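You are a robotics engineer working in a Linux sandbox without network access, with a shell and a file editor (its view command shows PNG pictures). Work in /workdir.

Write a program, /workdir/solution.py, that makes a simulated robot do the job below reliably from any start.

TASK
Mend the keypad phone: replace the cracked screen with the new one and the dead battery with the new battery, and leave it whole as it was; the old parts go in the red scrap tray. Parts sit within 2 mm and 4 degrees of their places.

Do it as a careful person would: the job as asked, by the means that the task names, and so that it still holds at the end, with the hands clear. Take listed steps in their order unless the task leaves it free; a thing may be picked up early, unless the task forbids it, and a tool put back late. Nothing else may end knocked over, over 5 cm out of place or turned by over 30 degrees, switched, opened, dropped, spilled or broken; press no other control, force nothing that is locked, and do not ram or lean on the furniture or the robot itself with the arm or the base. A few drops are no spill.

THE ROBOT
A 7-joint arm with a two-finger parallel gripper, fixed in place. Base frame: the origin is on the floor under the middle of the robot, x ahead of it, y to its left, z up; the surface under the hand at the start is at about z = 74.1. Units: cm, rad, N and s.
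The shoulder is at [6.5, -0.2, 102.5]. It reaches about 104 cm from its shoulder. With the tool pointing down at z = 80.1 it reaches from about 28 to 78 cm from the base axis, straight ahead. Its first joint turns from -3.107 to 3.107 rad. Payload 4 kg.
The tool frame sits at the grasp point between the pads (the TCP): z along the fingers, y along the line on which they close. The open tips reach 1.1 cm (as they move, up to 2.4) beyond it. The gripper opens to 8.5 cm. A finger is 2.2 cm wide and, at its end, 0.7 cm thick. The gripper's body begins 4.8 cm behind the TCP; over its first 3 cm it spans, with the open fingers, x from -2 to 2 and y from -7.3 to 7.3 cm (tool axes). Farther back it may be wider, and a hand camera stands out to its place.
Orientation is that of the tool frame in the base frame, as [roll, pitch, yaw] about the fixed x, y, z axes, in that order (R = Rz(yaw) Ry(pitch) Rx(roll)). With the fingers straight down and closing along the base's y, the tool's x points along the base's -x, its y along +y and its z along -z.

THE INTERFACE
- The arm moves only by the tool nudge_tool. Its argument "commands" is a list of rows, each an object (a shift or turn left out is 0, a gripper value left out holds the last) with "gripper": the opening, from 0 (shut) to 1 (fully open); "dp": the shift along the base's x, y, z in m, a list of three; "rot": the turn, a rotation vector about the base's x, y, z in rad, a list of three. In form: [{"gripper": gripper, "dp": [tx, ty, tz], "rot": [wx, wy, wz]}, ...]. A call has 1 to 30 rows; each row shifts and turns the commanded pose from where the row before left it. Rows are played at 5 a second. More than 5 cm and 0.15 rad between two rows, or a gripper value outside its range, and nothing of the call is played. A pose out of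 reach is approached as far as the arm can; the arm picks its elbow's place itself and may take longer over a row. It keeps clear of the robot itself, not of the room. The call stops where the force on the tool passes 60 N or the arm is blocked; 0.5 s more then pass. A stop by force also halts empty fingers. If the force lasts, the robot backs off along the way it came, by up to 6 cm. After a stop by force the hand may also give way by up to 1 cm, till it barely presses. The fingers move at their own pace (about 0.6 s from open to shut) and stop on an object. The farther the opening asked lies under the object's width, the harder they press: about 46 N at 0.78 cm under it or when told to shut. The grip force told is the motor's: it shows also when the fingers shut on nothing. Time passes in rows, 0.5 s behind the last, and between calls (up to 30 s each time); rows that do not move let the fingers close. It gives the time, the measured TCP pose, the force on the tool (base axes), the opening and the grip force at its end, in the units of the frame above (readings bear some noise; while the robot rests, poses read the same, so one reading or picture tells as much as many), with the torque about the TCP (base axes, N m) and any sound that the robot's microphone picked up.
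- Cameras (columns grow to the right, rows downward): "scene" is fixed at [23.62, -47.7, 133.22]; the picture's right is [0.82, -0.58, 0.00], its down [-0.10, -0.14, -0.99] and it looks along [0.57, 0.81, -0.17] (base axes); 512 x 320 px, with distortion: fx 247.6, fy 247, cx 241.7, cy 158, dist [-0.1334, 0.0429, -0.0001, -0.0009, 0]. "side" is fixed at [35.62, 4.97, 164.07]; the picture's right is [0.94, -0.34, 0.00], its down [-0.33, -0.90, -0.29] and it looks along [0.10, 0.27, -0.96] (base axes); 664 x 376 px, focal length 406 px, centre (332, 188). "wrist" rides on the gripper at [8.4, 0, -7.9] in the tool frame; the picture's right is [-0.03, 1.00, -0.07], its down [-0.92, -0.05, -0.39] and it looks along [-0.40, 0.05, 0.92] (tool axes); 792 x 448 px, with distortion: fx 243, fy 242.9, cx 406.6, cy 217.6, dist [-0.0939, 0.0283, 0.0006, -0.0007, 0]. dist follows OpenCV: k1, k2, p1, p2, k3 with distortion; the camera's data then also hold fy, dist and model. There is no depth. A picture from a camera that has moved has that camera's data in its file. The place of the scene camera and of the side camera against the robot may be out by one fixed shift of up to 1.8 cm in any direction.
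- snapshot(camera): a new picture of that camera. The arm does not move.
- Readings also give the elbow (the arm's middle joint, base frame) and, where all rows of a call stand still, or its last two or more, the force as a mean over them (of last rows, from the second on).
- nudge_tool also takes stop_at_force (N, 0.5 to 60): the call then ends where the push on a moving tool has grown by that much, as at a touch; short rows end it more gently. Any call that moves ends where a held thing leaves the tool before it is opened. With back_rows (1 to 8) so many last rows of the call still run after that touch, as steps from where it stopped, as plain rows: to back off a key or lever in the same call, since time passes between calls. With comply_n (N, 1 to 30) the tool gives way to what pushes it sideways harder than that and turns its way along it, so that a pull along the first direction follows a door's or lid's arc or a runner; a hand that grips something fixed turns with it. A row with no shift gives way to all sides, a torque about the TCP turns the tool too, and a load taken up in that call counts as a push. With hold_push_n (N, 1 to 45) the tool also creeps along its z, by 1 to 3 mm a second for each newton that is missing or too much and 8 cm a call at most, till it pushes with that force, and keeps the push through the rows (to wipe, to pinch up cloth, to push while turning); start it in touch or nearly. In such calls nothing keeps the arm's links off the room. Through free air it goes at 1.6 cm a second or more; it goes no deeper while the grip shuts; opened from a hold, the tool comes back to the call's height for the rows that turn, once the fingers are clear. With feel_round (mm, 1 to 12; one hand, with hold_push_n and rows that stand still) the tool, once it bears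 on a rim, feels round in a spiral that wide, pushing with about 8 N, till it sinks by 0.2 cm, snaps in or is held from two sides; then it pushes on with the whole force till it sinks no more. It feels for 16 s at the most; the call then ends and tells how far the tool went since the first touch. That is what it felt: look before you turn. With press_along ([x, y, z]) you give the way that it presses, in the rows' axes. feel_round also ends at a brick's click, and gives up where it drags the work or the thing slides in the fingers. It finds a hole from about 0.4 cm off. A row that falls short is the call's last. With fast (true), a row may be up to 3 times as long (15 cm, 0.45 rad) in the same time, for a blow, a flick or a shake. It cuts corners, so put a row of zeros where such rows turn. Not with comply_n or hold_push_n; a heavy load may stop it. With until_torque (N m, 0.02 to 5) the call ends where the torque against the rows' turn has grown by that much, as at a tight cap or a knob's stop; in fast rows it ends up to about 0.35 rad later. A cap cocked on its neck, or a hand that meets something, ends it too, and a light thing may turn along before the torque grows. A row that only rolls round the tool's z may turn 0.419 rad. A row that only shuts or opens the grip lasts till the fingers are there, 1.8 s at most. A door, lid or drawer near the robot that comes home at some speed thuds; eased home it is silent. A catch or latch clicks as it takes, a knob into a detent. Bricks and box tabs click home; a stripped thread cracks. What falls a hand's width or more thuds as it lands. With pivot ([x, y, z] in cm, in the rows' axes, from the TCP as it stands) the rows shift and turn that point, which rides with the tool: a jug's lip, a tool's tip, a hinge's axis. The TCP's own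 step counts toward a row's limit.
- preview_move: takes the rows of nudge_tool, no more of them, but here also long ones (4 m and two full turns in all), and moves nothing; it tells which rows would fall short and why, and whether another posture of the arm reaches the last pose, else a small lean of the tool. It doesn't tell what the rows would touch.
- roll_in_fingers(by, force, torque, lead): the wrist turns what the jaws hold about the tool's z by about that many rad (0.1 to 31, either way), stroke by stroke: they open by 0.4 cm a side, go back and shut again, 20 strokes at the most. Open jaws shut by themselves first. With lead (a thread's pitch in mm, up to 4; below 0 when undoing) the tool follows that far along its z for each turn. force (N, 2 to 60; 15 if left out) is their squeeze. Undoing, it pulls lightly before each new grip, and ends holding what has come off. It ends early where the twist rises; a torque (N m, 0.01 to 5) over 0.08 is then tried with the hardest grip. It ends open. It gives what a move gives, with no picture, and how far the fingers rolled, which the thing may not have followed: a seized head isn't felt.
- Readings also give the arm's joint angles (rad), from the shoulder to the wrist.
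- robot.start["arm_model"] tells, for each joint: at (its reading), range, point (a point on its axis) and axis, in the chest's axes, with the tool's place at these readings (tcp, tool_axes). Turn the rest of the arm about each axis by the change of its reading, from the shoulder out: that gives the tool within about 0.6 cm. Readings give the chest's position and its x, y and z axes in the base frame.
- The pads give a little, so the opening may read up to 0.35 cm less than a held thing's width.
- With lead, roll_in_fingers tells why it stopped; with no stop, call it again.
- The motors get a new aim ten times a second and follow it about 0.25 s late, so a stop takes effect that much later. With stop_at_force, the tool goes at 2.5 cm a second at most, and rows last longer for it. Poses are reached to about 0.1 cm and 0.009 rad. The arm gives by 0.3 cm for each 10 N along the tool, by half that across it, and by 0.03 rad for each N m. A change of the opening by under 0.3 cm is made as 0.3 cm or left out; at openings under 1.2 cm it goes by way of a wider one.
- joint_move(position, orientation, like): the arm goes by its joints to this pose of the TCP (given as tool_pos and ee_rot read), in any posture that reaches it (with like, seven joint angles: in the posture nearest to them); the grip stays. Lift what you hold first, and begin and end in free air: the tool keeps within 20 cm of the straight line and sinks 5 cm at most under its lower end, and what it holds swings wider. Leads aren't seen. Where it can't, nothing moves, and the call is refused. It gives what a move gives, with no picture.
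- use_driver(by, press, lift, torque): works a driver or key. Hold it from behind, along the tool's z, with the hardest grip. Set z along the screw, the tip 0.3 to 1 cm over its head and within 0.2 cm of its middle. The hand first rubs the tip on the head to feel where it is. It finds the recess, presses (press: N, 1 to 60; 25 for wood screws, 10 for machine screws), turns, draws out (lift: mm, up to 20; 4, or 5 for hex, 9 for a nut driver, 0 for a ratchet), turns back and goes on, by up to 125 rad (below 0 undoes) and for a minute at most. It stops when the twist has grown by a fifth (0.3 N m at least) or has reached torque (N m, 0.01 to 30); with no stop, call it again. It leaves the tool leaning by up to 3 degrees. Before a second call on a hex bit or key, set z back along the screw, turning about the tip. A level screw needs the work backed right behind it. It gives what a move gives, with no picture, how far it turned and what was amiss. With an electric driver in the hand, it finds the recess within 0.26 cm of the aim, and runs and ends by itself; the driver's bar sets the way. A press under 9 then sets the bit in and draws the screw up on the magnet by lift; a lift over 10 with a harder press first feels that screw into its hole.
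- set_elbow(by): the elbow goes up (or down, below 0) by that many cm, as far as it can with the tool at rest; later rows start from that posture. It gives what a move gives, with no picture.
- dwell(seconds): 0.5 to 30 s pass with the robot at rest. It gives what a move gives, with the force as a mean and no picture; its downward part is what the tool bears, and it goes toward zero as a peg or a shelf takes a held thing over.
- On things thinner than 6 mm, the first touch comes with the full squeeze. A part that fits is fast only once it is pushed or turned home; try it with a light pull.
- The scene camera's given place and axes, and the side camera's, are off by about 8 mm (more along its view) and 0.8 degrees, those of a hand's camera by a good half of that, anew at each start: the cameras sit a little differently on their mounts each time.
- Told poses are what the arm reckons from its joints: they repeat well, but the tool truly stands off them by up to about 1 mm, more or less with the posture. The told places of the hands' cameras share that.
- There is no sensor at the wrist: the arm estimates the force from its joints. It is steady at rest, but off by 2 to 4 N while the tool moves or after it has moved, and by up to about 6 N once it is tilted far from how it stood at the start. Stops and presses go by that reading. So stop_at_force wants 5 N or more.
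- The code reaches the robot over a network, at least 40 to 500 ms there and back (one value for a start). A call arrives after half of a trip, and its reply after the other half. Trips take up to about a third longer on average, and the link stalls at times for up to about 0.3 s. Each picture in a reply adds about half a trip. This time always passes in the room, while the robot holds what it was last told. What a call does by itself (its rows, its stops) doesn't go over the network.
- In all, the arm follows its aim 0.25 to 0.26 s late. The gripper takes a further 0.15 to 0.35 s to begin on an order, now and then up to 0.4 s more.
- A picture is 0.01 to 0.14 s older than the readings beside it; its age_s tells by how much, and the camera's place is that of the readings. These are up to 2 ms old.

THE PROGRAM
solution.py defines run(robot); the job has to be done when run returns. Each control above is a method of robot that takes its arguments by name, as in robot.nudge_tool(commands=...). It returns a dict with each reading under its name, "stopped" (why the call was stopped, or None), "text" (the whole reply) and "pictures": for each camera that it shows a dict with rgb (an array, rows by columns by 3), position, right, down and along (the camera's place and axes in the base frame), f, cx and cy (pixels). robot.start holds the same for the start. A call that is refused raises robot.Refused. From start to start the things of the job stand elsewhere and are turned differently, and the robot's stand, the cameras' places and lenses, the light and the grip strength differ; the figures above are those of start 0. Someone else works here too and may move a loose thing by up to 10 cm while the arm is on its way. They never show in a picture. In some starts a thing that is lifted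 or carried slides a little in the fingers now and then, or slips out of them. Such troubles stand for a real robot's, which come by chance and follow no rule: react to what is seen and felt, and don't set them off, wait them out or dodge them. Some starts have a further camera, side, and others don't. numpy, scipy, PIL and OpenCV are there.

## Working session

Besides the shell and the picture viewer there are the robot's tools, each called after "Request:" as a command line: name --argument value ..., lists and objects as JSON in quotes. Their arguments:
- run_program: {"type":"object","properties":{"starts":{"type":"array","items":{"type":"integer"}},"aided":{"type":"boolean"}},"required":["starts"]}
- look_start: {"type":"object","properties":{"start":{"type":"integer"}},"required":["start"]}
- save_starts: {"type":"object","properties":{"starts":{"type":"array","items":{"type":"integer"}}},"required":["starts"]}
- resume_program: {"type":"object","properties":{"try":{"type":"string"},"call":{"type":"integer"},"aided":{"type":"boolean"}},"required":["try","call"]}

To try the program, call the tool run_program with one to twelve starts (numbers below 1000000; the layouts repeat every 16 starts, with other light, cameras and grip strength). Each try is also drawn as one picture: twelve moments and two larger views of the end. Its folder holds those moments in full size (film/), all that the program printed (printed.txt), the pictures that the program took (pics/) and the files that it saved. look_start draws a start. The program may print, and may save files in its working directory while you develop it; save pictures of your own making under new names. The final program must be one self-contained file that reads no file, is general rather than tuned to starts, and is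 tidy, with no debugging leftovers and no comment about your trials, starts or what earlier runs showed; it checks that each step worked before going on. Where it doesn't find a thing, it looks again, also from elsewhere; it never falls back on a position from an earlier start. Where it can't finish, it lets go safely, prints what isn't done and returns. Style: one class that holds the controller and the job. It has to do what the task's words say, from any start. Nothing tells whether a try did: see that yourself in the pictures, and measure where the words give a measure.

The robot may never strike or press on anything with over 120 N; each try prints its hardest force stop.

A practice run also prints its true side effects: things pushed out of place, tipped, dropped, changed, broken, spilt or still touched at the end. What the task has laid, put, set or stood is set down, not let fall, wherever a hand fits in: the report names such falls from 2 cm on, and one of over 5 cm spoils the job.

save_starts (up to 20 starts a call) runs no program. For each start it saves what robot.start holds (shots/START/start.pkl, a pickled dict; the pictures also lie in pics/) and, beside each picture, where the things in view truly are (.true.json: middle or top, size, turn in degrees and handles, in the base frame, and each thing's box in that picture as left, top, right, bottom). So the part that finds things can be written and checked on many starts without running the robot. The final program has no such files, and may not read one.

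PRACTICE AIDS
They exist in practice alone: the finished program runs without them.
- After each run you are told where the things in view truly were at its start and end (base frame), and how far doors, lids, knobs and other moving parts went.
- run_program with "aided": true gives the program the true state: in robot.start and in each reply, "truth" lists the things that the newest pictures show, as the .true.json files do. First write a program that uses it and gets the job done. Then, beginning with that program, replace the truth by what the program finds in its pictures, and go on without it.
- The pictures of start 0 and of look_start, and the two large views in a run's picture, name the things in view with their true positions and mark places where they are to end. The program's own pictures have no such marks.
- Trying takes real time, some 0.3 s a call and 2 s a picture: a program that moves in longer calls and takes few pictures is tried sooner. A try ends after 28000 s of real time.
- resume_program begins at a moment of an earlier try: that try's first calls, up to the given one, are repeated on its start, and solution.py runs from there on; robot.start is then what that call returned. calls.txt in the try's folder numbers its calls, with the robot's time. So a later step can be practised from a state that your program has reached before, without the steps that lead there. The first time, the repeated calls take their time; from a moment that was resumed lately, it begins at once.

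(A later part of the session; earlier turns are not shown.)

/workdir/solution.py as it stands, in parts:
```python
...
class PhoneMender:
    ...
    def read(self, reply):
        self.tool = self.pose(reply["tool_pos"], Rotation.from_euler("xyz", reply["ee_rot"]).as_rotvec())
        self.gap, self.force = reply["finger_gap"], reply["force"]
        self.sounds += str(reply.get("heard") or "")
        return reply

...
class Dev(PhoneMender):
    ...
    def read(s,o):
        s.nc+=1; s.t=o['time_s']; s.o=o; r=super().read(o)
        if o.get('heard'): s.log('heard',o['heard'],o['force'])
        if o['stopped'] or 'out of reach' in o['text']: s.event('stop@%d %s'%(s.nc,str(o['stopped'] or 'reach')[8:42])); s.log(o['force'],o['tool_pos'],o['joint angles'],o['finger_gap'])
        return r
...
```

```bash
cd /workdir/dev && sed -n 680,1100p main.py; cat wrap.py; cat mk.py
```

```text
        fits = [self.fit(model, views, self.pose(start[:3, 3], UP * self.heading(start)), (1, 1, 0.5, 0, 0, 0.3), reaches)
                for start in (seed, free[1])]
        # Things mostly lie level, so a tilted pose has to fit clearly better.
        score, pose = max(fits, key=lambda fit: fit[0])
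        if free[0] > score + 0.02 + 0.05 / model.size[0]:
            score, pose = free
        points, likeness = self.apply(pose, model.face * self.scale), 0
        for view in views:
            seen = self.visible(view, points)
            if seen.mean() > 0.6:
                shown, expected = self.tones(self.colours(view, points[None, seen]))[0], model.face_tones[seen]
                shown, expected = (tones - tones.mean(0) * (1, 0, 0) for tones in (shown, expected))
                likeness = max(likeness, (shown * expected).sum() / (norm(shown) * norm(expected) + 1e-9))
        return score * min(1, likeness / 0.7), pose

    def fit(self, model, views, pose, spread=(1, 1, 0.5, 0.15, 0.15, 0.3), reaches=(0.4, 0.3, 0.2, 0.12, 0.12)):
        """Moves the model until its edges lie on those in the views; gives their agreement and the pose."""
        for reach in reaches:
            matches = [match for match in (self.match(model, view, pose, reach) for view in views) if match]
            if not matches:
                return 0.0, pose
            pose = self.solve(matches, pose, spread, 10 * reach)
        return np.concatenate([match.agreement for match in matches]).mean(), pose

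    def match(self, model, view, pose, reach):
        """Finds, for each edge point in sight, the picture's edge within reach across it."""
        points, normals = self.apply(pose, model.points * self.scale), model.normals @ pose[:3, :3].T
        rays = view.pose[:3, 3] - points
        wall_in_sight = (rays * normals).sum(1) / norm(rays, axis=1) * model.wall * model.size[2] > 0.04
        use = np.flatnonzero(self.visible(view, points) & ~(model.rim & wall_in_sight))
        if len(use) < 0.2 * len(points):
            return None
        points, normals = points[use], normals[use]
        pixels = self.project(view, points)
        along = self.project(view, points + 0.1 * np.cross(pose[:3, 2], normals)) - pixels
        outward = self.project(view, points + 0.1 * normals) - pixels
        across = along[:, ::-1] * (1, -1) / norm(along, axis=1, keepdims=True)
        across *= np.sign((across * outward).sum(1, keepdims=True))
        pixels_per_cm = 10 * np.median(norm(outward, axis=1))
        span = np.clip(reach * pixels_per_cm, 2, 40)
        offsets = 0.5 * np.arange(-int(2 * span) - 2, int(2 * span) + 3)
        lines = pixels[:, None] + offsets[:, None] * across[:, None]
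        profiles = np.mean([self.sample(view.rgb, lines + k * along[:, None]) for k in (-1, -0.5, 0, 0.5, 1)], axis=0)
        slopes = cv2.GaussianBlur(np.gradient(profiles, 0.5, axis=1), (7, 1), 1.2)
        response = np.where(model.rim[use, None], norm(slopes, axis=2), (slopes * model.steps[use, None]).sum(2))
        left, middle, right = response[:, :-2], response[:, 1:-1], response[:, 2:]
        peaks = np.where((middle > left) & (middle >= right) & (middle > 0), middle, 0)
        best = np.arange(len(use)), (peaks * np.exp(-(offsets[1:-1] / span) ** 2)).argmax(1)
        fraction = (right - left)[best] / np.maximum((2 * middle - left - right)[best], 1e-6)
        found = offsets[1:-1][best[1]] + 0.25 * np.clip(fraction, -1, 1)
        weight = peaks[best] ** 2 / (peaks[best] ** 2 + 9)
        return SimpleNamespace(view=view, points=model.points[use], across=across, weight=weight,
                               pixels=pixels + found[:, None] * across,
                               agreement=weight * np.exp(-0.5 * found ** 2 / (1 + (0.04 * pixels_per_cm) ** 2)))

    def solve(self, matches, pose, spread, outlier_pixels):
        """Robust least squares on matched edges.

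        The spread tells how far each unknown may go: the part's shift and turn, and after those
        the camera's shift and turn and the scale. What has no spread stays as it is.
        """
        spread = np.pad(np.array(spread, float), (0, 13 - len(spread)))
        free = np.flatnonzero(spread)
        weight = np.concatenate([match.weight for match in matches])

        def changed(x):
            return pose @ self.pose(x[:3], x[3:6]), self.camera_fix @ self.pose(x[6:9], x[9:12]), self.scale * (1 + x[12])

        def errors(x):
            moved, fix, scale = changed(x)
            return np.concatenate([((self.project(match.view, self.apply(moved, match.points * scale), fix)
                                     - match.pixels) * match.across).sum(1) for match in matches])

        x = np.zeros(13)
        for _ in range(4):
            error = errors(x)
            slopes = np.stack([(errors(x + 1e-4 * np.eye(13)[k]) - error) / 1e-4 for k in free])
            weighted = slopes * weight / (1 + (error / outlier_pixels) ** 2)
            x[free] -= np.linalg.solve(weighted @ slopes.T + np.diag(spread[free] ** -2),
                                       weighted @ error + x[free] / spread[free] ** 2)
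        moved, self.camera_fix, self.scale = changed(x)
        return moved

    # ------------------------------------------------------------------ pictures

    def look(self, target, height, lean, yaw=None):
        self.travel(self.viewpoint(target, height, lean, yaw), OPEN)
        return self.snapshot()

    def viewpoint(self, target, height, lean=0.3, yaw=None):
        """A tool pose that aims the camera at the target, with the fingertips that high over the mat."""
        yaw = self.azimuth(target) if yaw is None else yaw
        for change in (0, 0.12, -0.12, 0.25, -0.25, 0.4, -0.4, 0):
            tool = self.hand((0, 0, self.mat_z + height + 1.3), yaw, lean + change)
            camera = tool @ self.mount
            aimed = camera[:3, 3] + camera[:3, 2] * (target[2] - camera[2, 3]) / camera[2, 2]
            tool[:2, 3] = (target - aimed)[:2]
            if self.reachable(tool):
                break
        return tool

    def snapshot(self):
        self.move(self.aim)
        return self.make_view(self.robot.snapshot(camera="wrist")["pictures"]["wrist"])

    def make_view(self, picture):
        axes = Rotation.from_matrix(np.column_stack([picture["right"], picture["down"], picture["along"]]))
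        rgb = picture["rgb"].astype(np.float32) * self.gains
        return SimpleNamespace(
            rgb=rgb, smooth=cv2.GaussianBlur(rgb, (0, 0), 0.8), pose=self.pose(picture["position"], axes.as_rotvec()),
            focal=np.array([picture["f"], picture.get("fy", picture["f"])]), centre=(picture["cx"], picture["cy"]),
            distortion=picture.get("dist", [0] * 5), tool=self.tool, gap=self.gap)

    def project(self, view, points, fix=None):
        local = self.apply(inv(view.pose @ (self.camera_fix if fix is None else fix)), points)
        x, y = np.moveaxis(local[..., :2] / np.maximum(local[..., 2:], 0.01), -1, 0)
        k1, k2, p1, p2, k3 = view.distortion
        r2 = np.minimum(x * x + y * y, 3.0)
        radial = 1 + r2 * (k1 + r2 * (k2 + r2 * k3))
        return np.stack([x * radial + 2 * p1 * x * y + p2 * (r2 + 2 * x * x),
                         y * radial + 2 * p2 * x * y + p1 * (r2 + 2 * y * y)], -1) * view.focal + view.centre

    def in_picture(self, view, points):
        rays, pixels = points - view.pose[:3, 3], self.project(view, points)
        inside = (pixels > 4) & (pixels < np.array(view.rgb.shape[1::-1]) - 5)
        return inside.all(-1) & (rays @ view.pose[:3, 2] > 0.55 * norm(rays, axis=-1))

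    def visible(self, view, points):
        """Which points are in the wrist camera's picture and not behind the gripper."""
        seen = self.in_picture(view, points)
        eye, local = (inv(view.tool) @ view.pose @ self.camera_fix)[:3, 3], self.apply(inv(view.tool), points)
        tip, half = self.tip_length(view.gap), view.gap / 2
        for x in (-1.2, -0.4, 0.4, 1.2):
            share = (eye[0] - x) / np.maximum(eye[0] - local[..., 0], 0.01)
            y, z = abs(eye[1] + share * (local[..., 1] - eye[1])), eye[2] + share * (local[..., 2] - eye[2])
            inner = np.interp(z, (-4.4, -4.2, tip - 3.4), (-1, half - 1.6, half - 0.1))
            outer = half + np.interp(z, (tip - 6, tip - 4, tip - 2.5, tip), (7, 3.4, 1.7, 1.0))
            seen &= ~((share < 1) & (z < tip + 0.2) & (y > inner) & (y < outer))
        return seen

    def colours(self, view, points, blur=None):
        return self.sample(cv2.GaussianBlur(view.rgb, (0, 0), blur) if blur else view.smooth, self.project(view, points))

    @staticmethod
    def sample(image, pixels):
        return cv2.remap(image, pixels.astype(np.float32), None, cv2.INTER_LINEAR, borderMode=cv2.BORDER_REPLICATE)

    @staticmethod
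    def tones(rgb):
        """Brightness, red against blue, and green against both."""
        return (rgb @ np.array([[0.33, 1.2, -0.8], [0.33, 0, 1.6], [0.33, -1.2, -0.8]])).astype(np.float32)

    @staticmethod
    def tint(rgb):
        """Green and blue against red; shade leaves it as it is."""
        return np.log((rgb[..., 1:] + 8) / (rgb[..., :1] + 8))

    # ------------------------------------------------------------------ the arm

    def read(self, reply):
        self.tool = self.pose(reply["tool_pos"], Rotation.from_euler("xyz", reply["ee_rot"]).as_rotvec())
        self.gap, self.force = reply["finger_gap"], reply["force"]
        self.sounds += str(reply.get("heard") or "")
        return reply

    def face(self, azimuth):
        """Brings the hand high over the mat's near edge, with its camera on the far side."""
        place = self.apply(self.pose(self.shoulder, UP * azimuth), (40, 0, 10))
        tool = self.pose(turn=UP * (azimuth - self.azimuth(self.tool[:3, 3]))) @ self.tool
        tool[:3, 3] = place
        self.move(tool, OPEN)
        self.aim = self.hand(place, azimuth, 0.4)
        self.read(self.robot.joint_move(position=place.tolist(), like=[float(azimuth), 0, 0, 1.7, 0, 1.0, 0],
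                                        orientation=Rotation.from_matrix(self.aim[:3, :3]).as_euler("xyz").tolist()))

    def move(self, goal, opening=None, step=4.0, **options):
        """Goes straight to the pose; tells whether the whole way was played."""
        shift, turn = self.difference(self.aim, goal)
        count = int(max(norm(shift) / step, norm(turn) / 0.13)) + 1
        rows = [{"dp": (shift / count / 100).tolist(), "rot": (turn / count).tolist()} for _ in range(count)]
        if opening is not None:
            rows[0]["gripper"] = float(np.clip(opening / OPEN, 0, 1))
        for first in range(0, count, 30):
            reply = self.read(self.robot.nudge_tool(commands=rows[first:first + 30], **options))
            if reply["stopped"] or "out of reach" in reply["text"]:
                self.aim = self.tool.copy()
                # Empty fingers that come off what they pressed on are also reported as losing it.
                return self.held is None and "left the tool" in reply["text"] and self.move(goal, opening, step, **options)
        self.aim = goal.copy()
        return True

    def travel(self, goal, opening):
        """Takes the empty hand up, across over the phone's top, and down to the pose."""
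        clear = self.mat_z + 7 + self.tip_length(min(opening, self.gap))
        if self.aim[2, 3] < clear - 0.3:
            self.move(self.raised(self.aim, clear - self.aim[2, 3]))
        self.move(self.raised(goal, max(0, clear - goal[2, 3])), opening)
        if goal[2, 3] < clear:
            self.move(goal, step=1.5)

    def settle(self, goal):
        """Goes to the pose and corrects what the joints' friction leaves over."""
        for _ in range(6):
            self.move(goal, step=0.5)
            shift, turn = self.difference(goal, self.tool)
            if (norm(shift[:2]) < 0.025 and abs(shift[2]) < 0.05 and norm(turn) < 0.005) or norm(shift) > 0.4:
                return
            self.aim = self.pose(turn=0.5 * turn) @ goal
            self.aim[:3, 3] = goal[:3, 3] + 0.6 * shift

    def touch_down(self, depth):
        """Sinks in small steps until something bears the hand; tells whether it did."""
        for _ in range(int(depth / 0.15)):
            before = self.tool[2, 3]
            if not self.move(self.raised(self.aim, -0.15)) or (self.lag() > 0.18 and before - self.tool[2, 3] < 0.05):
                return True
        return False

    def set_opening(self, opening):
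        self.read(self.robot.nudge_tool(commands=[{"gripper": float(np.clip(opening / OPEN, 0, 1))}, {}, {}]))

    def lag(self):
        """How far the tool is held up above its aim; it presses with about 30 N for each cm."""
        return self.tool[2, 3] - self.aim[2, 3]

    def reachable(self, tool):
        """Whether the arm gets there and a little higher, without straightening or twisting itself far."""
        wrist = tool[:3, 3] - HAND * tool[:3, 2] - self.shoulder
        distance = norm(wrist)
        if distance < 28 or norm(wrist + 3 * UP) > 72.3 or np.cos(self.heading(tool) - self.azimuth(tool[:3, 3])) < -0.3:
            return False
        forearm = np.arcsin(wrist[2] / distance) - np.arccos(
            (distance ** 2 + FOREARM ** 2 - UPPER_ARM ** 2) / (2 * distance * FOREARM))
        return forearm - np.arctan2(tool[2, 2], tool[:2, 2] @ wrist[:2] / norm(wrist[:2])) > 0.3

    @staticmethod
    def tip_length(opening):
        """How far the fingertips reach beyond the grasp point at that opening."""
        return np.sqrt(5.71 ** 2 - (opening / 2 - 0.49) ** 2) - 3.22

    # ------------------------------------------------------------------ geometry

    def hand(self, place, yaw, lean=0.0):
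        """The tool pointing down with its camera toward the yaw; a lean swings the fingers that way."""
        return self.pose(place, UP * yaw) @ self.pose(turn=(0, -lean, 0)) @ self.pose(turn=(np.pi, 0, 0))

    def over_holder(self, points, margin=0.0):
        return (abs(self.apply(inv(self.phone), points)[..., :2]) < np.add((9.5, 4.7), margin)).all(-1)

    def misfit(self, part, pose, goal):
        """How far the part's corners lie from where they belong, along each of the goal's axes."""
        return abs(self.apply(inv(goal) @ pose, self.corners(part)) - self.corners(part)).max(0)

    @staticmethod
    def corners(part):
        return np.array(list(product((-0.5, 0.5), (-0.5, 0.5), (0,)))) * part.size

    def azimuth(self, point):
        return np.arctan2(point[1] - self.shoulder[1], point[0] - self.shoulder[0])

    def raised(self, pose, height):
        return self.pose(UP * height) @ pose

    @staticmethod
    def heading(pose):
        return np.arctan2(pose[1, 0], pose[0, 0])

    @staticmethod
    def pose(place=(0, 0, 0), turn=(0, 0, 0)):
        matrix = np.eye(4)
        matrix[:3, :3] = cv2.Rodrigues(np.array(turn, float))[0]
        matrix[:3, 3] = place
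        return matrix

    @staticmethod
    def apply(pose, points):
        return np.asarray(points) @ pose[:3, :3].T + pose[:3, 3]

    @staticmethod
    def difference(start, end):
        return end[:3, 3] - start[:3, 3], Rotation.from_matrix(end[:3, :3] @ start[:3, :3].T).as_rotvec()

    @staticmethod
    def grid(half_x, half_y, cell):
        x, y = np.meshgrid(*(cell * np.arange(-int(half / cell), int(half / cell) + 1) for half in (half_x, half_y)))
        return np.stack([x, y, np.zeros_like(x)], -1)


def run(robot):
    PhoneMender(robot).mend()

# ---------------------------------------------------------------- development wrapper
import pickle, time, traceback
np.set_printoptions(precision=2, suppress=True, linewidth=220)
def six(T): return None if T is None else np.r_[T[:3,3],Rotation.from_matrix(T[:3,:3]).as_rotvec()]
class Dev(PhoneMender):
    sc=[]; fits=[]; picks=0; np=0; nv=0; nc=-1; t=0; inject=None
    def __init__(s,robot,state=None):
        s.L=open('log.txt','w'); s.truth={}; s.ev=[]
        if state and 'wrist' not in (robot.start.get('pictures') or {}):
            robot.start['pictures']=robot.snapshot(camera='wrist')['pictures']; s.nc+=1
        super().__init__(robot)
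        if state:
            vars(s).update(state); s.list_parts()
    def log(s,*a): print('%4d %4.0f'%(s.nc,s.t),*a,file=s.L,flush=True)
    def event(s,t): s.ev.append(t); s.log('EVENT',t)
    def read(s,o):
        s.nc+=1; s.t=o['time_s']; s.o=o; r=super().read(o)
        if o.get('heard'): s.log('heard',o['heard'],o['force'])
        if o['stopped'] or 'out of reach' in o['text']:
            if 'left the tool' not in o['text']: s.event('stop@%d %s'%(s.nc,str(o['stopped'] or '        reach')[8:42]))
            elif s.held is not None: s.event('DROP@%d'%s.nc)
            s.log(o['stopped'],o['force'],six(inv(s.phone)@s.tool)[:3] if s.phone is not None else '',o['joint angles'],o['finger_gap'])
        return r
    def snapshot(s):
        s.move(s.aim); o=s.robot.snapshot(camera='wrist'); s.nc+=1
        for t in o.get('truth') or []: s.truth[t['name']]=t|{'n':s.nv}
        p=o['pictures']['wrist']; v=s.make_view(p); v.n=s.nv
        w=SimpleNamespace(**vars(v)); w.smooth=None; w.rgb=cv2.imencode('.png',p['rgb'])[1]; w.gains=s.gains; w.truth=o.get('truth'); w.held=s.held; w.call=s.nc
        pickle.dump(w,open('v%03d.pkl'%s.nv,'wb')); s.nv+=1
        return v
    def state(s): return {k:getattr(s,k) for k in 'camera_fix scale mat_z mat_tint phone gains mount shoulder tray map'.split()}|{'poses':{n:p.pose for n,p in s.parts.items()}}
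    def calibrate(s,*a):
        r=super().calibrate(*a); s.log('calibrate',r,'scale %.3f'%s.scale,six(s.camera_fix),six(s.phone),'f',a[1].focal[0])
        if not r: s.event('calibration failed')
        return r
    def touch_cover(s):
        r=super().touch_cover(); s.log('touch_cover dz %.3f'%(r-1.73*s.scale-s.phone[2,3]),s.o['force']); return r
    def recognise(s,part,views,seed):
        r=super().recognise(part,views,seed); s.sc.append(r[0]); return r
    def inspect(s,part,guess):
        s.sc=[]; r=super().inspect(part,guess)
        t=s.truth.get({'cover':'front cover','board':'main board'}.get(part.name,part.name))
        seat=s.phone@s.pose(np.multiply(PARTS[part.name][1],s.scale))
        s.log('inspect',part.name,r,'views',[v.n for v in s.close_views],'first %.2f best %.2f'%(s.sc[0],max(s.sc)),*(['seat' if s.over_holder(part.pose[:3,3]) else 'out',np.array2string(six(inv(seat)@part.pose),precision=3),'h %.2f'%(part.pose[2,3]-s.mat_z),'moved',six(inv(guess)@part.pose)[:3]] if r else []),
              *(['true',s.apply(part.pose,UP*part.size[2]/2)-t['centre'],t['tilt']] if r and t and t['n']>=s.nv-3 else []))
        if not r and max(s.sc)>0: s.event('miss '+part.name)
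        return r
    def pick(s,part,g):
        s.picks+=1; s.log('grasp',part.name,g.option,'cost %.1f'%g.cost,six(g.pose@s.pose(turn=(-np.pi,0,0)))); n=len(part.missed)
        r=super().pick(part,g); s.log('pick',part.name,r,'view',s.nv-1,'gap-w %.2f'%(s.gap-g.width),'ff',s.o['finger_force'],'lag %.2f'%s.lag(),s.o['force'])
        if not r: s.event(('pick failed ' if len(part.missed)>n else 'gone ')+part.name)
        return r
    def carry(s,part,g):
        s.log('carry',part.name,'to',six(inv(s.phone)@g))
        r=super().carry(part,g)
        if not r: s.event('carry failed '+part.name)
        return r
    def drag(s,part):
        s.event('drag '+part.name); return super().drag(part)
    def fit(s,*a,**k):
        r=super().fit(*a,**k); s.fits.append(r); return r
    def measure_held(s,part):
        s.fits=[]; h=s.held; r=super().measure_held(part); b=max(s.fits,key=lambda f:f[0]); f=s.fits[0]
        s.log('held',part.name,'view',s.nv-1,'first %.2f'%f[0],six(inv(s.tool@h)@f[1]),'best %.2f'%b[0],six(inv(s.tool@h)@b[1]))
        if s.held is not h: s.event('slid %s %s'%(part.name,six(inv(h)@s.held)[[0,2,4]].round(2)))
        return r
    def probe(s,tool):
        r=super().probe(tool); s.np+=1; s.log('  peck',six(inv(s.ins)@s.tool@s.held),s.o['force']); return r
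    def insert(s,part):
        s.ins=part.seat; s.np=0; r=super().insert(part); s.log('insert',part.name)
        if s.np>1: s.event('pecks %s %d'%(part.name,s.np))
        return r
    def set_down(s,part,spot):
        r=super().set_down(part,spot); s.log('set_down',part.name,six(inv(spot)@s.tool@s.held),s.o['force']); return r
def guarded(d,f):
    t=time.process_time()
    try: f()
    except Exception: traceback.print_exc(file=d.L); print(traceback.format_exc()[-500:])
    pickle.dump(d.state(),open('state.pkl','wb')); d.L.close()
    print('cpu %.0f'%(time.process_time()-t),'picks',d.picks,'|'.join(d.ev)[:600])
def run(robot):
    d=Dev(robot); guarded(d,d.mend)
# usage: mk.py RUN < script  (script defines script(d))
import sys,base64,glob
s=open('/workdir/dev/main.py').read()+open('/workdir/dev/wrap.py').read()
if len(sys.argv)>1:
    st=open(glob.glob('/workdir/runs/%s/state.pkl'%sys.argv[1])[0],'rb').read()
    import zlib,pickle
    d=pickle.loads(st); d['map']=None; d['tray']=None
    s+='\nimport base64\nSTATE=pickle.loads(base64.b64decode(%r))\n'%base64.b64encode(pickle.dumps(d))+sys.stdin.read()+'\ndef run(robot):\n    d=Dev(robot,STATE); guarded(d,lambda: script(d))\n'
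open('/workdir/solution.py','w').write(s)
```

```bash
cd /workdir/dev && python mk.py && python -c "
import ast;ast.parse(open('/workdir/solution.py').read())" && rm -rf /workdir/runs/*/pics; df -h /workdir | tail -1; nproc
```

```text
/dev/vda        252G  3.3G   78G   5% /
2
```

Request:
run_program --starts '[61,59,65,54]' --aided true

```text
start 61: the program ran to its end; ended at 626 s after 535 calls; force stops 0; side effects: none; picture: runs/016_start61/film.png
truly, at the start (base frame, cm): new battery middle [58.1, 10.4, 74.0], turned -63.0 degrees; new screen middle [54.0, 17.6, 73.3], turned -61.0 degrees; keypad middle [41.4, 39.6, 78.0], turned -51.0 degrees; front cover middle [43.7, 41.4, 77.4], turned -51.0 degrees; cracked screen middle [45.6, 43.0, 77.8], turned -51.0 degrees; scrap tray top [26.9, 54.9, 73.4], turned -23.0 degrees; spares rest middle [53.2, 8.3, 73.5], turned -44.0 degrees
truly, at the end (base frame, cm): 
The phone is mended and the old parts are in the scrap tray.
cpu 46 picks 8

start 59: the program ran to its end; ended at 720 s after 523 calls; force stops 0; side effects: none; picture: runs/016_start59/film.png
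truly, at the start (base frame, cm): new battery middle [59.7, 48.1, 75.4], turned -55.0 degrees; new screen middle [55.0, 54.4, 75.4], turned -54.0 degrees; keypad middle [38.0, 46.6, 78.9], turned -32.0 degrees; front cover middle [39.4, 48.8, 78.4], turned -32.0 degrees; cracked screen middle [40.6, 50.6, 78.7], turned -32.0 degrees; scrap tray top [19.0, 49.5, 74.5], turned -52.0 degrees; red scrap tray middle [19.0, 49.5, 75.3], turned -52.0 degrees
truly, at the end (base frame, cm): new battery middle [39.0, 48.1, 77.9], turned -32.0 degrees; new screen middle [40.5, 50.6, 78.7], turned -32.0 degrees; keypad middle [38.1, 46.6, 78.9], turned -32.0 degrees; front cover middle [39.4, 48.8, 78.4], turned -32.0 degrees; cracked screen middle [17.1, 52.0, 74.7], turned -52.0 degrees; dead battery middle [20.9, 47.3, 74.9], turned -52.0 degrees; scrap tray top [19.0, 49.5, 74.5], turned -52.0 degrees; red scrap tray middle [19.0, 49.5, 75.3], turned -52.0 degrees; parts rest middle [27.0, 73.1, 74.7], turned -63.0 degrees
The phone is mended and the old parts are in the scrap tray.
cpu 51 picks 8

start 65: the program ran to its end; ended at 1203 s after 818 calls; force stops 0; side effects: none; picture: runs/016_start65/film.png
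truly, at the start (base frame, cm): new battery middle [61.7, 34.1, 75.1], turned -27.0 degrees; new screen middle [55.0, 37.4, 75.0], turned -25.0 degrees; keypad middle [51.6, 47.4, 79.0], turned -49.0 degrees; front cover middle [53.6, 49.2, 78.4], turned -49.0 degrees; cracked screen middle [55.3, 50.6, 78.8], turned -49.0 degrees; scrap tray top [38.7, 58.0, 74.5], turned -78.0 degrees; spares rest middle [59.1, 30.5, 74.7], turned -52.0 degrees
truly, at the end (base frame, cm): new battery middle [53.0, 48.6, 77.9], turned -49.0 degrees; new screen middle [55.3, 50.6, 78.8], turned -49.0 degrees; keypad middle [51.6, 47.4, 79.0], turned -49.0 degrees; front cover middle [53.6, 49.2, 78.4], turned -49.0 degrees; cracked screen middle [39.4, 55.2, 74.8], turned 12.0 degrees; dead battery middle [38.2, 60.8, 74.9], turned 12.0 degrees; scrap tray top [38.7, 58.0, 74.5], turned -79.0 degrees; red scrap tray middle [38.7, 58.0, 75.4], turned -79.0 degrees; parts rest middle [51.7, 71.3, 74.6], turned -24.0 degrees; spares rest middle [59.2, 30.4, 74.7], turned -53.0 degrees
The phone is mended and the old parts are in the scrap tray.
cpu 101 picks 14 slid board [-0.03 -0.25 -0.06]|stop@204 reach|pecks board 3|pecks board 3|pick failed microphone|pick failed new screen|pecks cover 4

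start 54: the program ran to its end; ended at 585 s after 544 calls; force stops 0; side effects: none; picture: runs/016_start54/film.png
truly, at the start (base frame, cm): new battery middle [57.6, 13.3, 75.3], turned -86.0 degrees; new screen middle [56.9, 21.3, 76.1], turned -86.0 degrees; keypad middle [45.9, 41.3, 79.7], turned -48.0 degrees; front cover middle [47.9, 43.1, 79.2], turned -48.0 degrees; cracked screen middle [49.5, 44.6, 79.5], turned -48.0 degrees; scrap tray top [32.5, 51.7, 75.3], turned -25.0 degrees
truly, at the end (base frame, cm): new battery middle [47.3, 42.6, 78.7], turned -48.0 degrees; new screen middle [49.5, 44.6, 79.5], turned -48.0 degrees; keypad middle [45.8, 41.4, 79.7], turned -48.0 degrees; front cover middle [47.9, 43.1, 79.2], turned -48.0 degrees; cracked screen middle [29.8, 52.9, 75.5], turned -25.0 degrees; dead battery middle [35.1, 50.5, 75.7], turned -25.0 degrees; scrap tray top [32.5, 51.7, 75.3], turned -25.0 degrees; red scrap tray middle [32.5, 51.7, 76.2], turned -25.0 degrees; parts rest middle [42.5, 63.9, 75.4], turned -48.0 degrees; spares rest middle [59.2, 18.9, 75.4], turned -34.0 degrees
The phone is mended and the old parts are in the scrap tray.
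cpu 51 picks 8 slid new battery [-0.06 -0.42  0.01]
```

```bash
cd /workdir/runs; cut -c1-230 016_start65/log.txt
```

```text
  34   59 touch_cover dz -0.066 [-0.8, -1.4, 5.4]
  35   60 calibrate True scale 0.997 [ 0.25  0.19  0.19 -0.01 -0.01 -0.  ] [53.68 49.15 77.47  0.    0.    0.72] f 263.0
  56   90 inspect cover True views [10, 11, 12] first 0.87 best 0.87 seat [-0.004  0.011 -0.154  0.     0.     0.001] h 3.38 moved [-0.    0.01 -0.15] true [ 0.07 -0.05 -0.1 ] 0
  56   90 grasp cover (0, 0.1, 0) cost 1.0 [-0.    0.    2.36  0.   -0.1  -0.  ]
  69  108 pick cover True view 13 gap-w 0.01 ff 67.8 lag 0.08 [0.6, 0.1, 1.6]
  69  108 carry cover to [  2.   -25.    -3.42   0.     0.     0.  ]
  70  110 heard pop [-0.7, -1.1, 0.2]
  80  126 set_down cover [ 0.01 -0.01 -0.05  0.    0.   -0.  ] [-0.9, -2.0, 5.3]
  94  144 inspect cover True views [14, 15, 16] first 0.87 best 0.87 out [  2.003 -25.043  -3.539   0.      0.      0.001] h 0.00 moved [-0.   -0.03  0.05] true [ 0.02 -0.03 -0.08] 0
 103  155 inspect cracked screen True views [17, 18, 19] first 0.92 best 0.92 seat [-0.036  0.009 -0.017  0.     0.     0.001] h 4.40 moved [-0.04  0.01 -0.02] true [ 0.04  0.02 -0.12] 0
 118  177 grasp cracked screen (0, 0, 0) cost 0.0 [ 0.   -0.    2.35 -0.    0.   -0.  ]
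 130  195 pick cracked screen True view 25 gap-w -0.01 ff 68.7 lag -0.02 [0.1, -0.4, 1.7]
 130  195 carry cracked screen to [-6.76 13.94 -3.02  0.    0.    1.06]
 140  210 set_down cracked screen [ 0.07 -0.    0.01  0.   -0.   -0.  ] [-0.1, -0.7, 4.7]
 154  228 inspect cracked screen True views [26, 27, 28] first 0.97 best 0.97 out [-8.996 14.021 -4.034  0.     0.     1.051] h 0.38 moved [ 0.01  0.03 -0.03] true [ 0.06  0.02 -0.14] 0
 166  244 inspect cover True views [30, 31, 32] first 0.86 best 0.86 out [  1.984 -25.042  -3.539   0.      0.      0.001] h 0.00 moved [-0.02  0.    0.  ] true [ 0.01 -0.05 -0.08] 0
 175  255 inspect board True views [33, 34, 35] first 0.85 best 0.85 seat [-0.008  0.011 -0.065  0.     0.     0.001] h 4.19 moved [-0.01  0.01 -0.06] true [ 0.07 -0.05 -0.28] 0
 175  255 grasp board (0, 0.3, 0) cost 3.0 [ 1.95 -0.    1.7  -0.   -0.3   0.  ]
 188  274 pick board True view 36 gap-w -0.01 ff 68.6 lag -0.00 [-0.1, -0.1, 0.7]
 188  274 carry board to [  7.72 -25.03  -1.69   0.     0.     0.  ]
 193  281 held board view 37 first 0.61 [ 0.12 -0.01  0.   -0.   -0.1   0.  ] best 0.74 [-0.03 -0.01 -0.25 -0.   -0.06 -0.  ]
 193  281 EVENT slid board [-0.03 -0.25 -0.06]
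 200  292 set_down board [ 0.04  0.02 -0.09 -0.    0.   -0.  ] [-0.1, -1.5, 0.4]
 204  299 EVENT stop@204 reach
 204  299 None [-0.2, -0.5, 0.2] [  9.59 -24.93   4.41] [0.461, 1.421, 0.49, 0.035, -0.55, 1.45, 0.276] 5.6
 214  310 inspect board True views [38, 39, 40] first 0.62 best 0.68 out [  7.969 -24.7    -2.441   0.      0.     -0.076] h 1.82 moved [0.21 0.31 0.18] true [-0.12  0.36 -0.05] 0
 223  329 inspect dead battery True views [41, 42, 43] first 0.95 best 0.95 seat [-0.051  0.009 -0.093  0.     0.     0.001] h 3.33 moved [-0.05  0.01 -0.09] true [-0.05  0.01 -0.12] 0
 226  333 grasp dead battery (0, 0, 0) cost 0.0 [ 0.    0.    2.46  0.   -0.   -0.  ]
 238  350 pick dead battery True view 45 gap-w -0.01 ff 67.8 lag 0.06 [-0.4, -0.4, 0.7]
 238  350 carry dead battery to [-3.91 19.03 -3.02  0.    0.    1.05]
 249  367 set_down dead battery [ 0.01  0.01 -0.11 -0.   -0.    0.  ] [0.4, -1.6, 3.7]
 263  384 inspect dead battery True views [46, 47, 48] first 0.95 best 0.95 out [-3.172 18.927 -3.081  0.     0.     1.055] h 0.34 moved [-0.11 -0.03  0.05] true [ 0.01 -0.05 -0.11] 0
 287  428 inspect new battery True views [54, 55, 56] first 0.95 best 0.95 out [ -3.237 -16.599  -2.849   0.048   0.174   0.389] h 0.57 moved [-0.09  0.12  0.17] true [-0.01 -0.03 -0.08] 11
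 287  428 grasp new battery (0, 0, 0) cost 0.0 [-0.    0.    2.46  0.   -0.    0.  ]
 300  447 pick new battery True view 57 gap-w -0.01 ff 69.0 lag 0.02 [-0.5, 0.0, 1.9]
 300  447 carry new battery to [-0.78 -0.    0.    0.    0.    0.  ]
 305  455 held new battery view 58 first 0.79 [-0.05 -0.02 -0.    0.    0.01  0.  ] best 0.79 [-0.05 -0.02 -0.    0.    0.01  0.  ]
 312  465   peck [ 0.02  0.02  0.01 -0.    0.   -0.  ] [-0.5, 0.1, 3.2]
 312  465 insert new battery
 326  481 inspect new battery True views [59, 60, 61] first 0.93 best 0.93 seat [-0.059  0.016 -0.067  0.     0.    -0.002] h 3.35 moved [-0.07 -0.   -0.07] true [ 0.04  0.01 -0.1 ] 0
 335  495 inspect board True views [62, 63, 64] first 0.67 best 0.67 out [  7.961 -24.692  -2.491   0.      0.     -0.076] h 1.77 moved [-0.01  0.01 -0.05] true [-0.13  0.36 -0.1 ] 0
 335  495 grasp board (0, 0.3, 0) cost 3.0 [ 1.95  0.    1.7   0.   -0.3  -0.  ]
 348  522 pick board True view 65 gap-w -0.01 ff 69.0 lag 0.07 [0.4, 0.0, 0.2]
 348  522 carry board to [0.   0.   0.84 0.   0.   0.  ]
 353  530 held board view 66 first 0.73 [ 0.02 -0.03 -0.   -0.    0.02  0.  ] best 0.73 [ 0.02 -0.03 -0.   -0.    0.02  0.  ]
 360  540   peck [ 0.02  0.06  0.09  0.   -0.   -0.  ] [-0.9, -2.2, 6.4]
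 360  540 insert board
 374  558 inspect board True views [67, 68, 69] first 0.70 best 0.70 seat [ 0.031  0.241  0.023  0.     0.    -0.037] h 4.28 moved [ 0.02  0.18 -0.06] true [-0.16  0.15 -0.19] 0
 374  558 grasp board (0, 0, 0) cost 0.0 [ 2.19 -0.    1.47  0.    0.   -0.  ]
 387  584 pick board True view 70 gap-w 0.03 ff 67.6 lag 0.06 [0.8, -1.7, 0.4]
 387  584 carry board to [0.   0.   0.84 0.   0.   0.  ]
 391  588 held board view 71 first 0.57 [-0.06  0.07  0.    0.    0.01  0.  ] best 0.57 [-0.06  0.07  0.    0.    0.01  0.  ]
 398  598   peck [-0.01 -0.01  0.16 -0.01  0.   -0.  ] [-0.8, -0.7, 7.8]
 398  598 insert board
 412  615 inspect board True views [72, 73, 74] first 0.73 best 0.73 seat [ 0.012  0.192 -0.015  0.     0.    -0.035] h 4.24 moved [ 0.02  0.21 -0.17] true [-0.04  0.1  -0.23] 0
 412  615 grasp board (0, 0, 0) cost 0.0 [ 2.19 -0.    1.47 -0.    0.    0.  ]
 422  638 pick board True view 75 gap-w 0.03 ff 67.8 lag 0.07 [0.6, -1.2, 1.5]
 422  638 carry board to [0.   0.   0.84 0.   0.   0.  ]
 426  642 held board view 76 first 0.68 [-0.09  0.08  0.    0.    0.01 -0.  ] best 0.68 [-0.09  0.08  0.    0.    0.01 -0.  ]
 433  652   peck [ 0.01 -0.05  0.24 -0.    0.01  0.  ] [0.5, 0.9, 5.0]
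 441  663   peck [ 0.1  -0.01  0.44 -0.01 -0.01 -0.  ] [-4.4, -5.0, 8.1]
 446  671   peck [-0.01  0.04  0.02 -0.   -0.01 -0.  ] [0.7, 0.7, 4.0]
 446  671 insert board
 446  671 EVENT pecks board 3
 460  687 inspect board True views [77, 78, 79] first 0.74 best 0.74 seat [-0.021  0.179 -0.028  0.     0.    -0.032] h 4.23 moved [-0.01  0.14 -0.05] true [-0.05  0.07 -0.24] 0
 460  687 grasp board (0, 0, 0) cost 0.0 [ 2.19 -0.    1.47 -0.    0.   -0.  ]
 473  713 pick board True view 80 gap-w 0.03 ff 67.7 lag 0.04 [1.2, -1.1, 0.8]
 473  713 carry board to [0.   0.   0.84 0.   0.   0.  ]
 477  717 held board view 81 first 0.67 [-0.1   0.1   0.    0.    0.01  0.  ] best 0.67 [-0.1   0.1   0.    0.    0.01  0.  ]
 484  728   peck [ 0.   -0.02  0.29 -0.    0.   -0.  ] [0.2, -0.5, 6.2]
 490  736   peck [ 0.01 -0.01  0.17 -0.    0.01  0.  ] [-1.3, -1.1, 4.2]
 498  748   peck [-0.03  0.03  0.04  0.   -0.01 -0.01] [1.2, 0.4, 4.0]
 498  748 insert board
 498  748 EVENT pecks board 3
 512  767 inspect board True views [82, 83, 84] first 0.73 best 0.73 seat [-0.027  0.161  0.004  0.     0.    -0.027] h 4.26 moved [-0.    0.13 -0.03] true [-0.05  0.05 -0.21] 0
 512  767 grasp board (0, 0, 0) cost 0.0 [ 2.19 -0.    1.47  0.   -0.   -0.  ]
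 525  793 pick board True view 85 gap-w 0.03 ff 68.2 lag 0.09 [0.8, -0.8, -0.3]
 525  793 carry board to [0.   0.   0.84 0.   0.   0.  ]
 529  797 held board view 86 first 0.71 [-0.05  0.07  0.   -0.    0.    0.  ] best 0.71 [-0.05  0.07  0.   -0.    0.    0.  ]
 532  803   peck [-0.02  0.06  0.01 -0.    0.01 -0.01] [-0.1, 0.4, 4.8]
 532  803 insert board
 546  820 inspect board True views [87, 88, 89] first 0.75 best 0.75 seat [-0.003  0.106  0.015  0.     0.    -0.018] h 4.27 moved [0.02 0.05 0.01] true [ 0.01  0.12 -0.2 ] 0
 546  820 inspect keypad True views [87, 88, 89] first 0.84 best 0.84 seat [ 0.019  0.157  0.065  0.     0.    -0.003] h 4.48 moved [0.02 0.16 0.06] true [ 0.07 -0.   -0.34] 2
 555  831 inspect microphone True views [90, 91, 92] first 0.86 best 0.86 seat [-0.143 -0.018 -0.003  0.     0.     0.095] h 4.41 moved [-0.14 -0.02 -0.  ] true [-0.05 -0.1  -0.19] 35
 567  846 grasp microphone (1, 0, 0) cost 2.0 [ 0.    0.    2.72 -0.    0.    1.57]
 578  863 pick microphone False view 97 gap-w 0.80 ff 0.0 lag 0.62 [-1.1, -0.3, 9.3]
 578  863 EVENT pick failed microphone
 589  877 inspect microphone True views [98, 99, 100] first 0.86 best 0.86 seat [-0.1    0.076 -0.005  0.     0.     0.12 ] h 4.41 moved [ 0.05  0.09 -0.  ] true [-0.08 -0.1  -0.2 ] 35
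 598  887 inspect earpiece True views [101, 102, 103] first 0.85 best 0.85 seat [-0.037  0.06  -0.048  0.     0.     0.007] h 4.37 moved [-0.04  0.06 -0.05] true [ 0.   -0.02 -0.18] 0
 619  932 inspect new screen False views [108, 109, 110] first 0.00 best 0.00
 628  946 inspect new screen True views [111, 112, 113] first 0.91 best 0.91 out [-8.951 -9.787 -3.836 -0.293 -0.06   0.401] h 0.58 moved [-0.03  0.    0.18] true [ 0.06  0.   -0.15] 19
 628  946 grasp new screen (0, 0, 0) cost 2.7 [-0.   -0.04  2.48  0.    0.    0.  ]
 641  964 pick new screen False view 114 gap-w -0.77 ff 0.3 lag 0.42 [0.6, 0.6, 5.6]
 641  964 EVENT pick failed new screen
 656  983 inspect new screen True views [115, 116, 117] first 0.94 best 0.94 out [-9.042 -9.209 -4.417  0.     0.     0.385] h 0.00 moved [ 0.15  0.87 -0.39] true [ 0.07 -0.05 -0.32] 4
 656  983 grasp new screen (0, 0.1, 1.5) cost 6.4 [ 1.47  0.    2.45 -0.   -0.1  -0.  ]
 669 1002 pick new screen True view 118 gap-w 0.03 ff 68.2 lag 0.05 [0.0, 0.1, 1.2]
 669 1002 carry new screen to [ 2.25  0.07  1.    0.    0.   -0.02]
 674 1010 held new screen view 119 first 0.62 [-0.11  0.01 -0.    0.   -0.02 -0.  ] best 0.62 [-0.11  0.01 -0.    0.   -0.02 -0.  ]
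 681 1020   peck [ 0.04  0.01 -0.03  0.01  0.   -0.  ] [0.7, -0.2, 4.7]
 681 1020 insert new screen
 695 1039 inspect new screen True views [120, 121, 122] first 0.95 best 0.95 seat [ 0.001  0.011  0.003  0.     0.    -0.011] h 4.42 moved [-0.04 -0.07  0.03] true [ 0.07 -0.06 -0.1 ] 0
 704 1051 inspect cover True views [123, 124, 125] first 0.86 best 0.86 out [  2.079 -24.843  -3.539   0.      0.      0.012] h 0.00 moved [0.1 0.2 0. ] true [ 0.05 -0.03 -0.08] 0
 704 1051 grasp cover (0, 0.1, 0) cost 1.0 [-0.    0.    2.36 -0.   -0.1   0.  ]
 717 1069 pick cover True view 126 gap-w 0.01 ff 68.5 lag 0.08 [0.5, -0.7, 0.8]
 717 1069 carry cover to [0.   0.   0.12 0.   0.   0.  ]
 722 1078 held cover view 127 first 0.89 [ 0.01 -0.01 -0.    0.    0.   -0.  ] best 0.89 [ 0.01 -0.01 -0.    0.    0.   -0.  ]
 729 1089   peck [0.04 0.04 0.34 0.01 0.01 0.01] [0.2, 0.2, 6.5]
 737 1100   peck [ 0.2  -0.06  0.33  0.01  0.    0.  ] [-0.2, -1.2, 8.3]
 745 1111   peck [-0.08 -0.04  0.36  0.    0.   -0.  ] [-0.3, -0.3, 7.1]
 753 1122   peck [-0.02  0.06  0.11 -0.    0.   -0.  ] [1.1, -2.0, 5.2]
 753 1122 insert cover
 753 1122 EVENT pecks cover 4
 767 1139 inspect cover True views [128, 129, 130] first 0.89 best 0.89 seat [-0.022  0.034 -0.038  0.     0.     0.   ] h 3.50 moved [-0.01 -0.03 -0.15] true [ 0.04 -0.04 -0.08] 0
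 781 1157 touch_cover dz 0.115 [0.4, -0.1, 5.5]
 790 1167 heard snap [-5.4, -6.6, 26.5]
 802 1182 inspect cracked screen True views [131, 132, 133] first 0.97 best 0.97 out [-8.983 13.965 -4.05   0.     0.     1.05 ] h 0.37 moved [-0.04 -0.04 -0.02] true [ 0.   -0.01 -0.16] 0
 814 1197 inspect dead battery True views [135, 136, 137] first 0.95 best 0.95 out [-3.152 18.922 -3.047  0.     0.     1.055] h 0.37 moved [ 0.01 -0.02  0.03] true [ 0.03 -0.04 -0.08] 0
```

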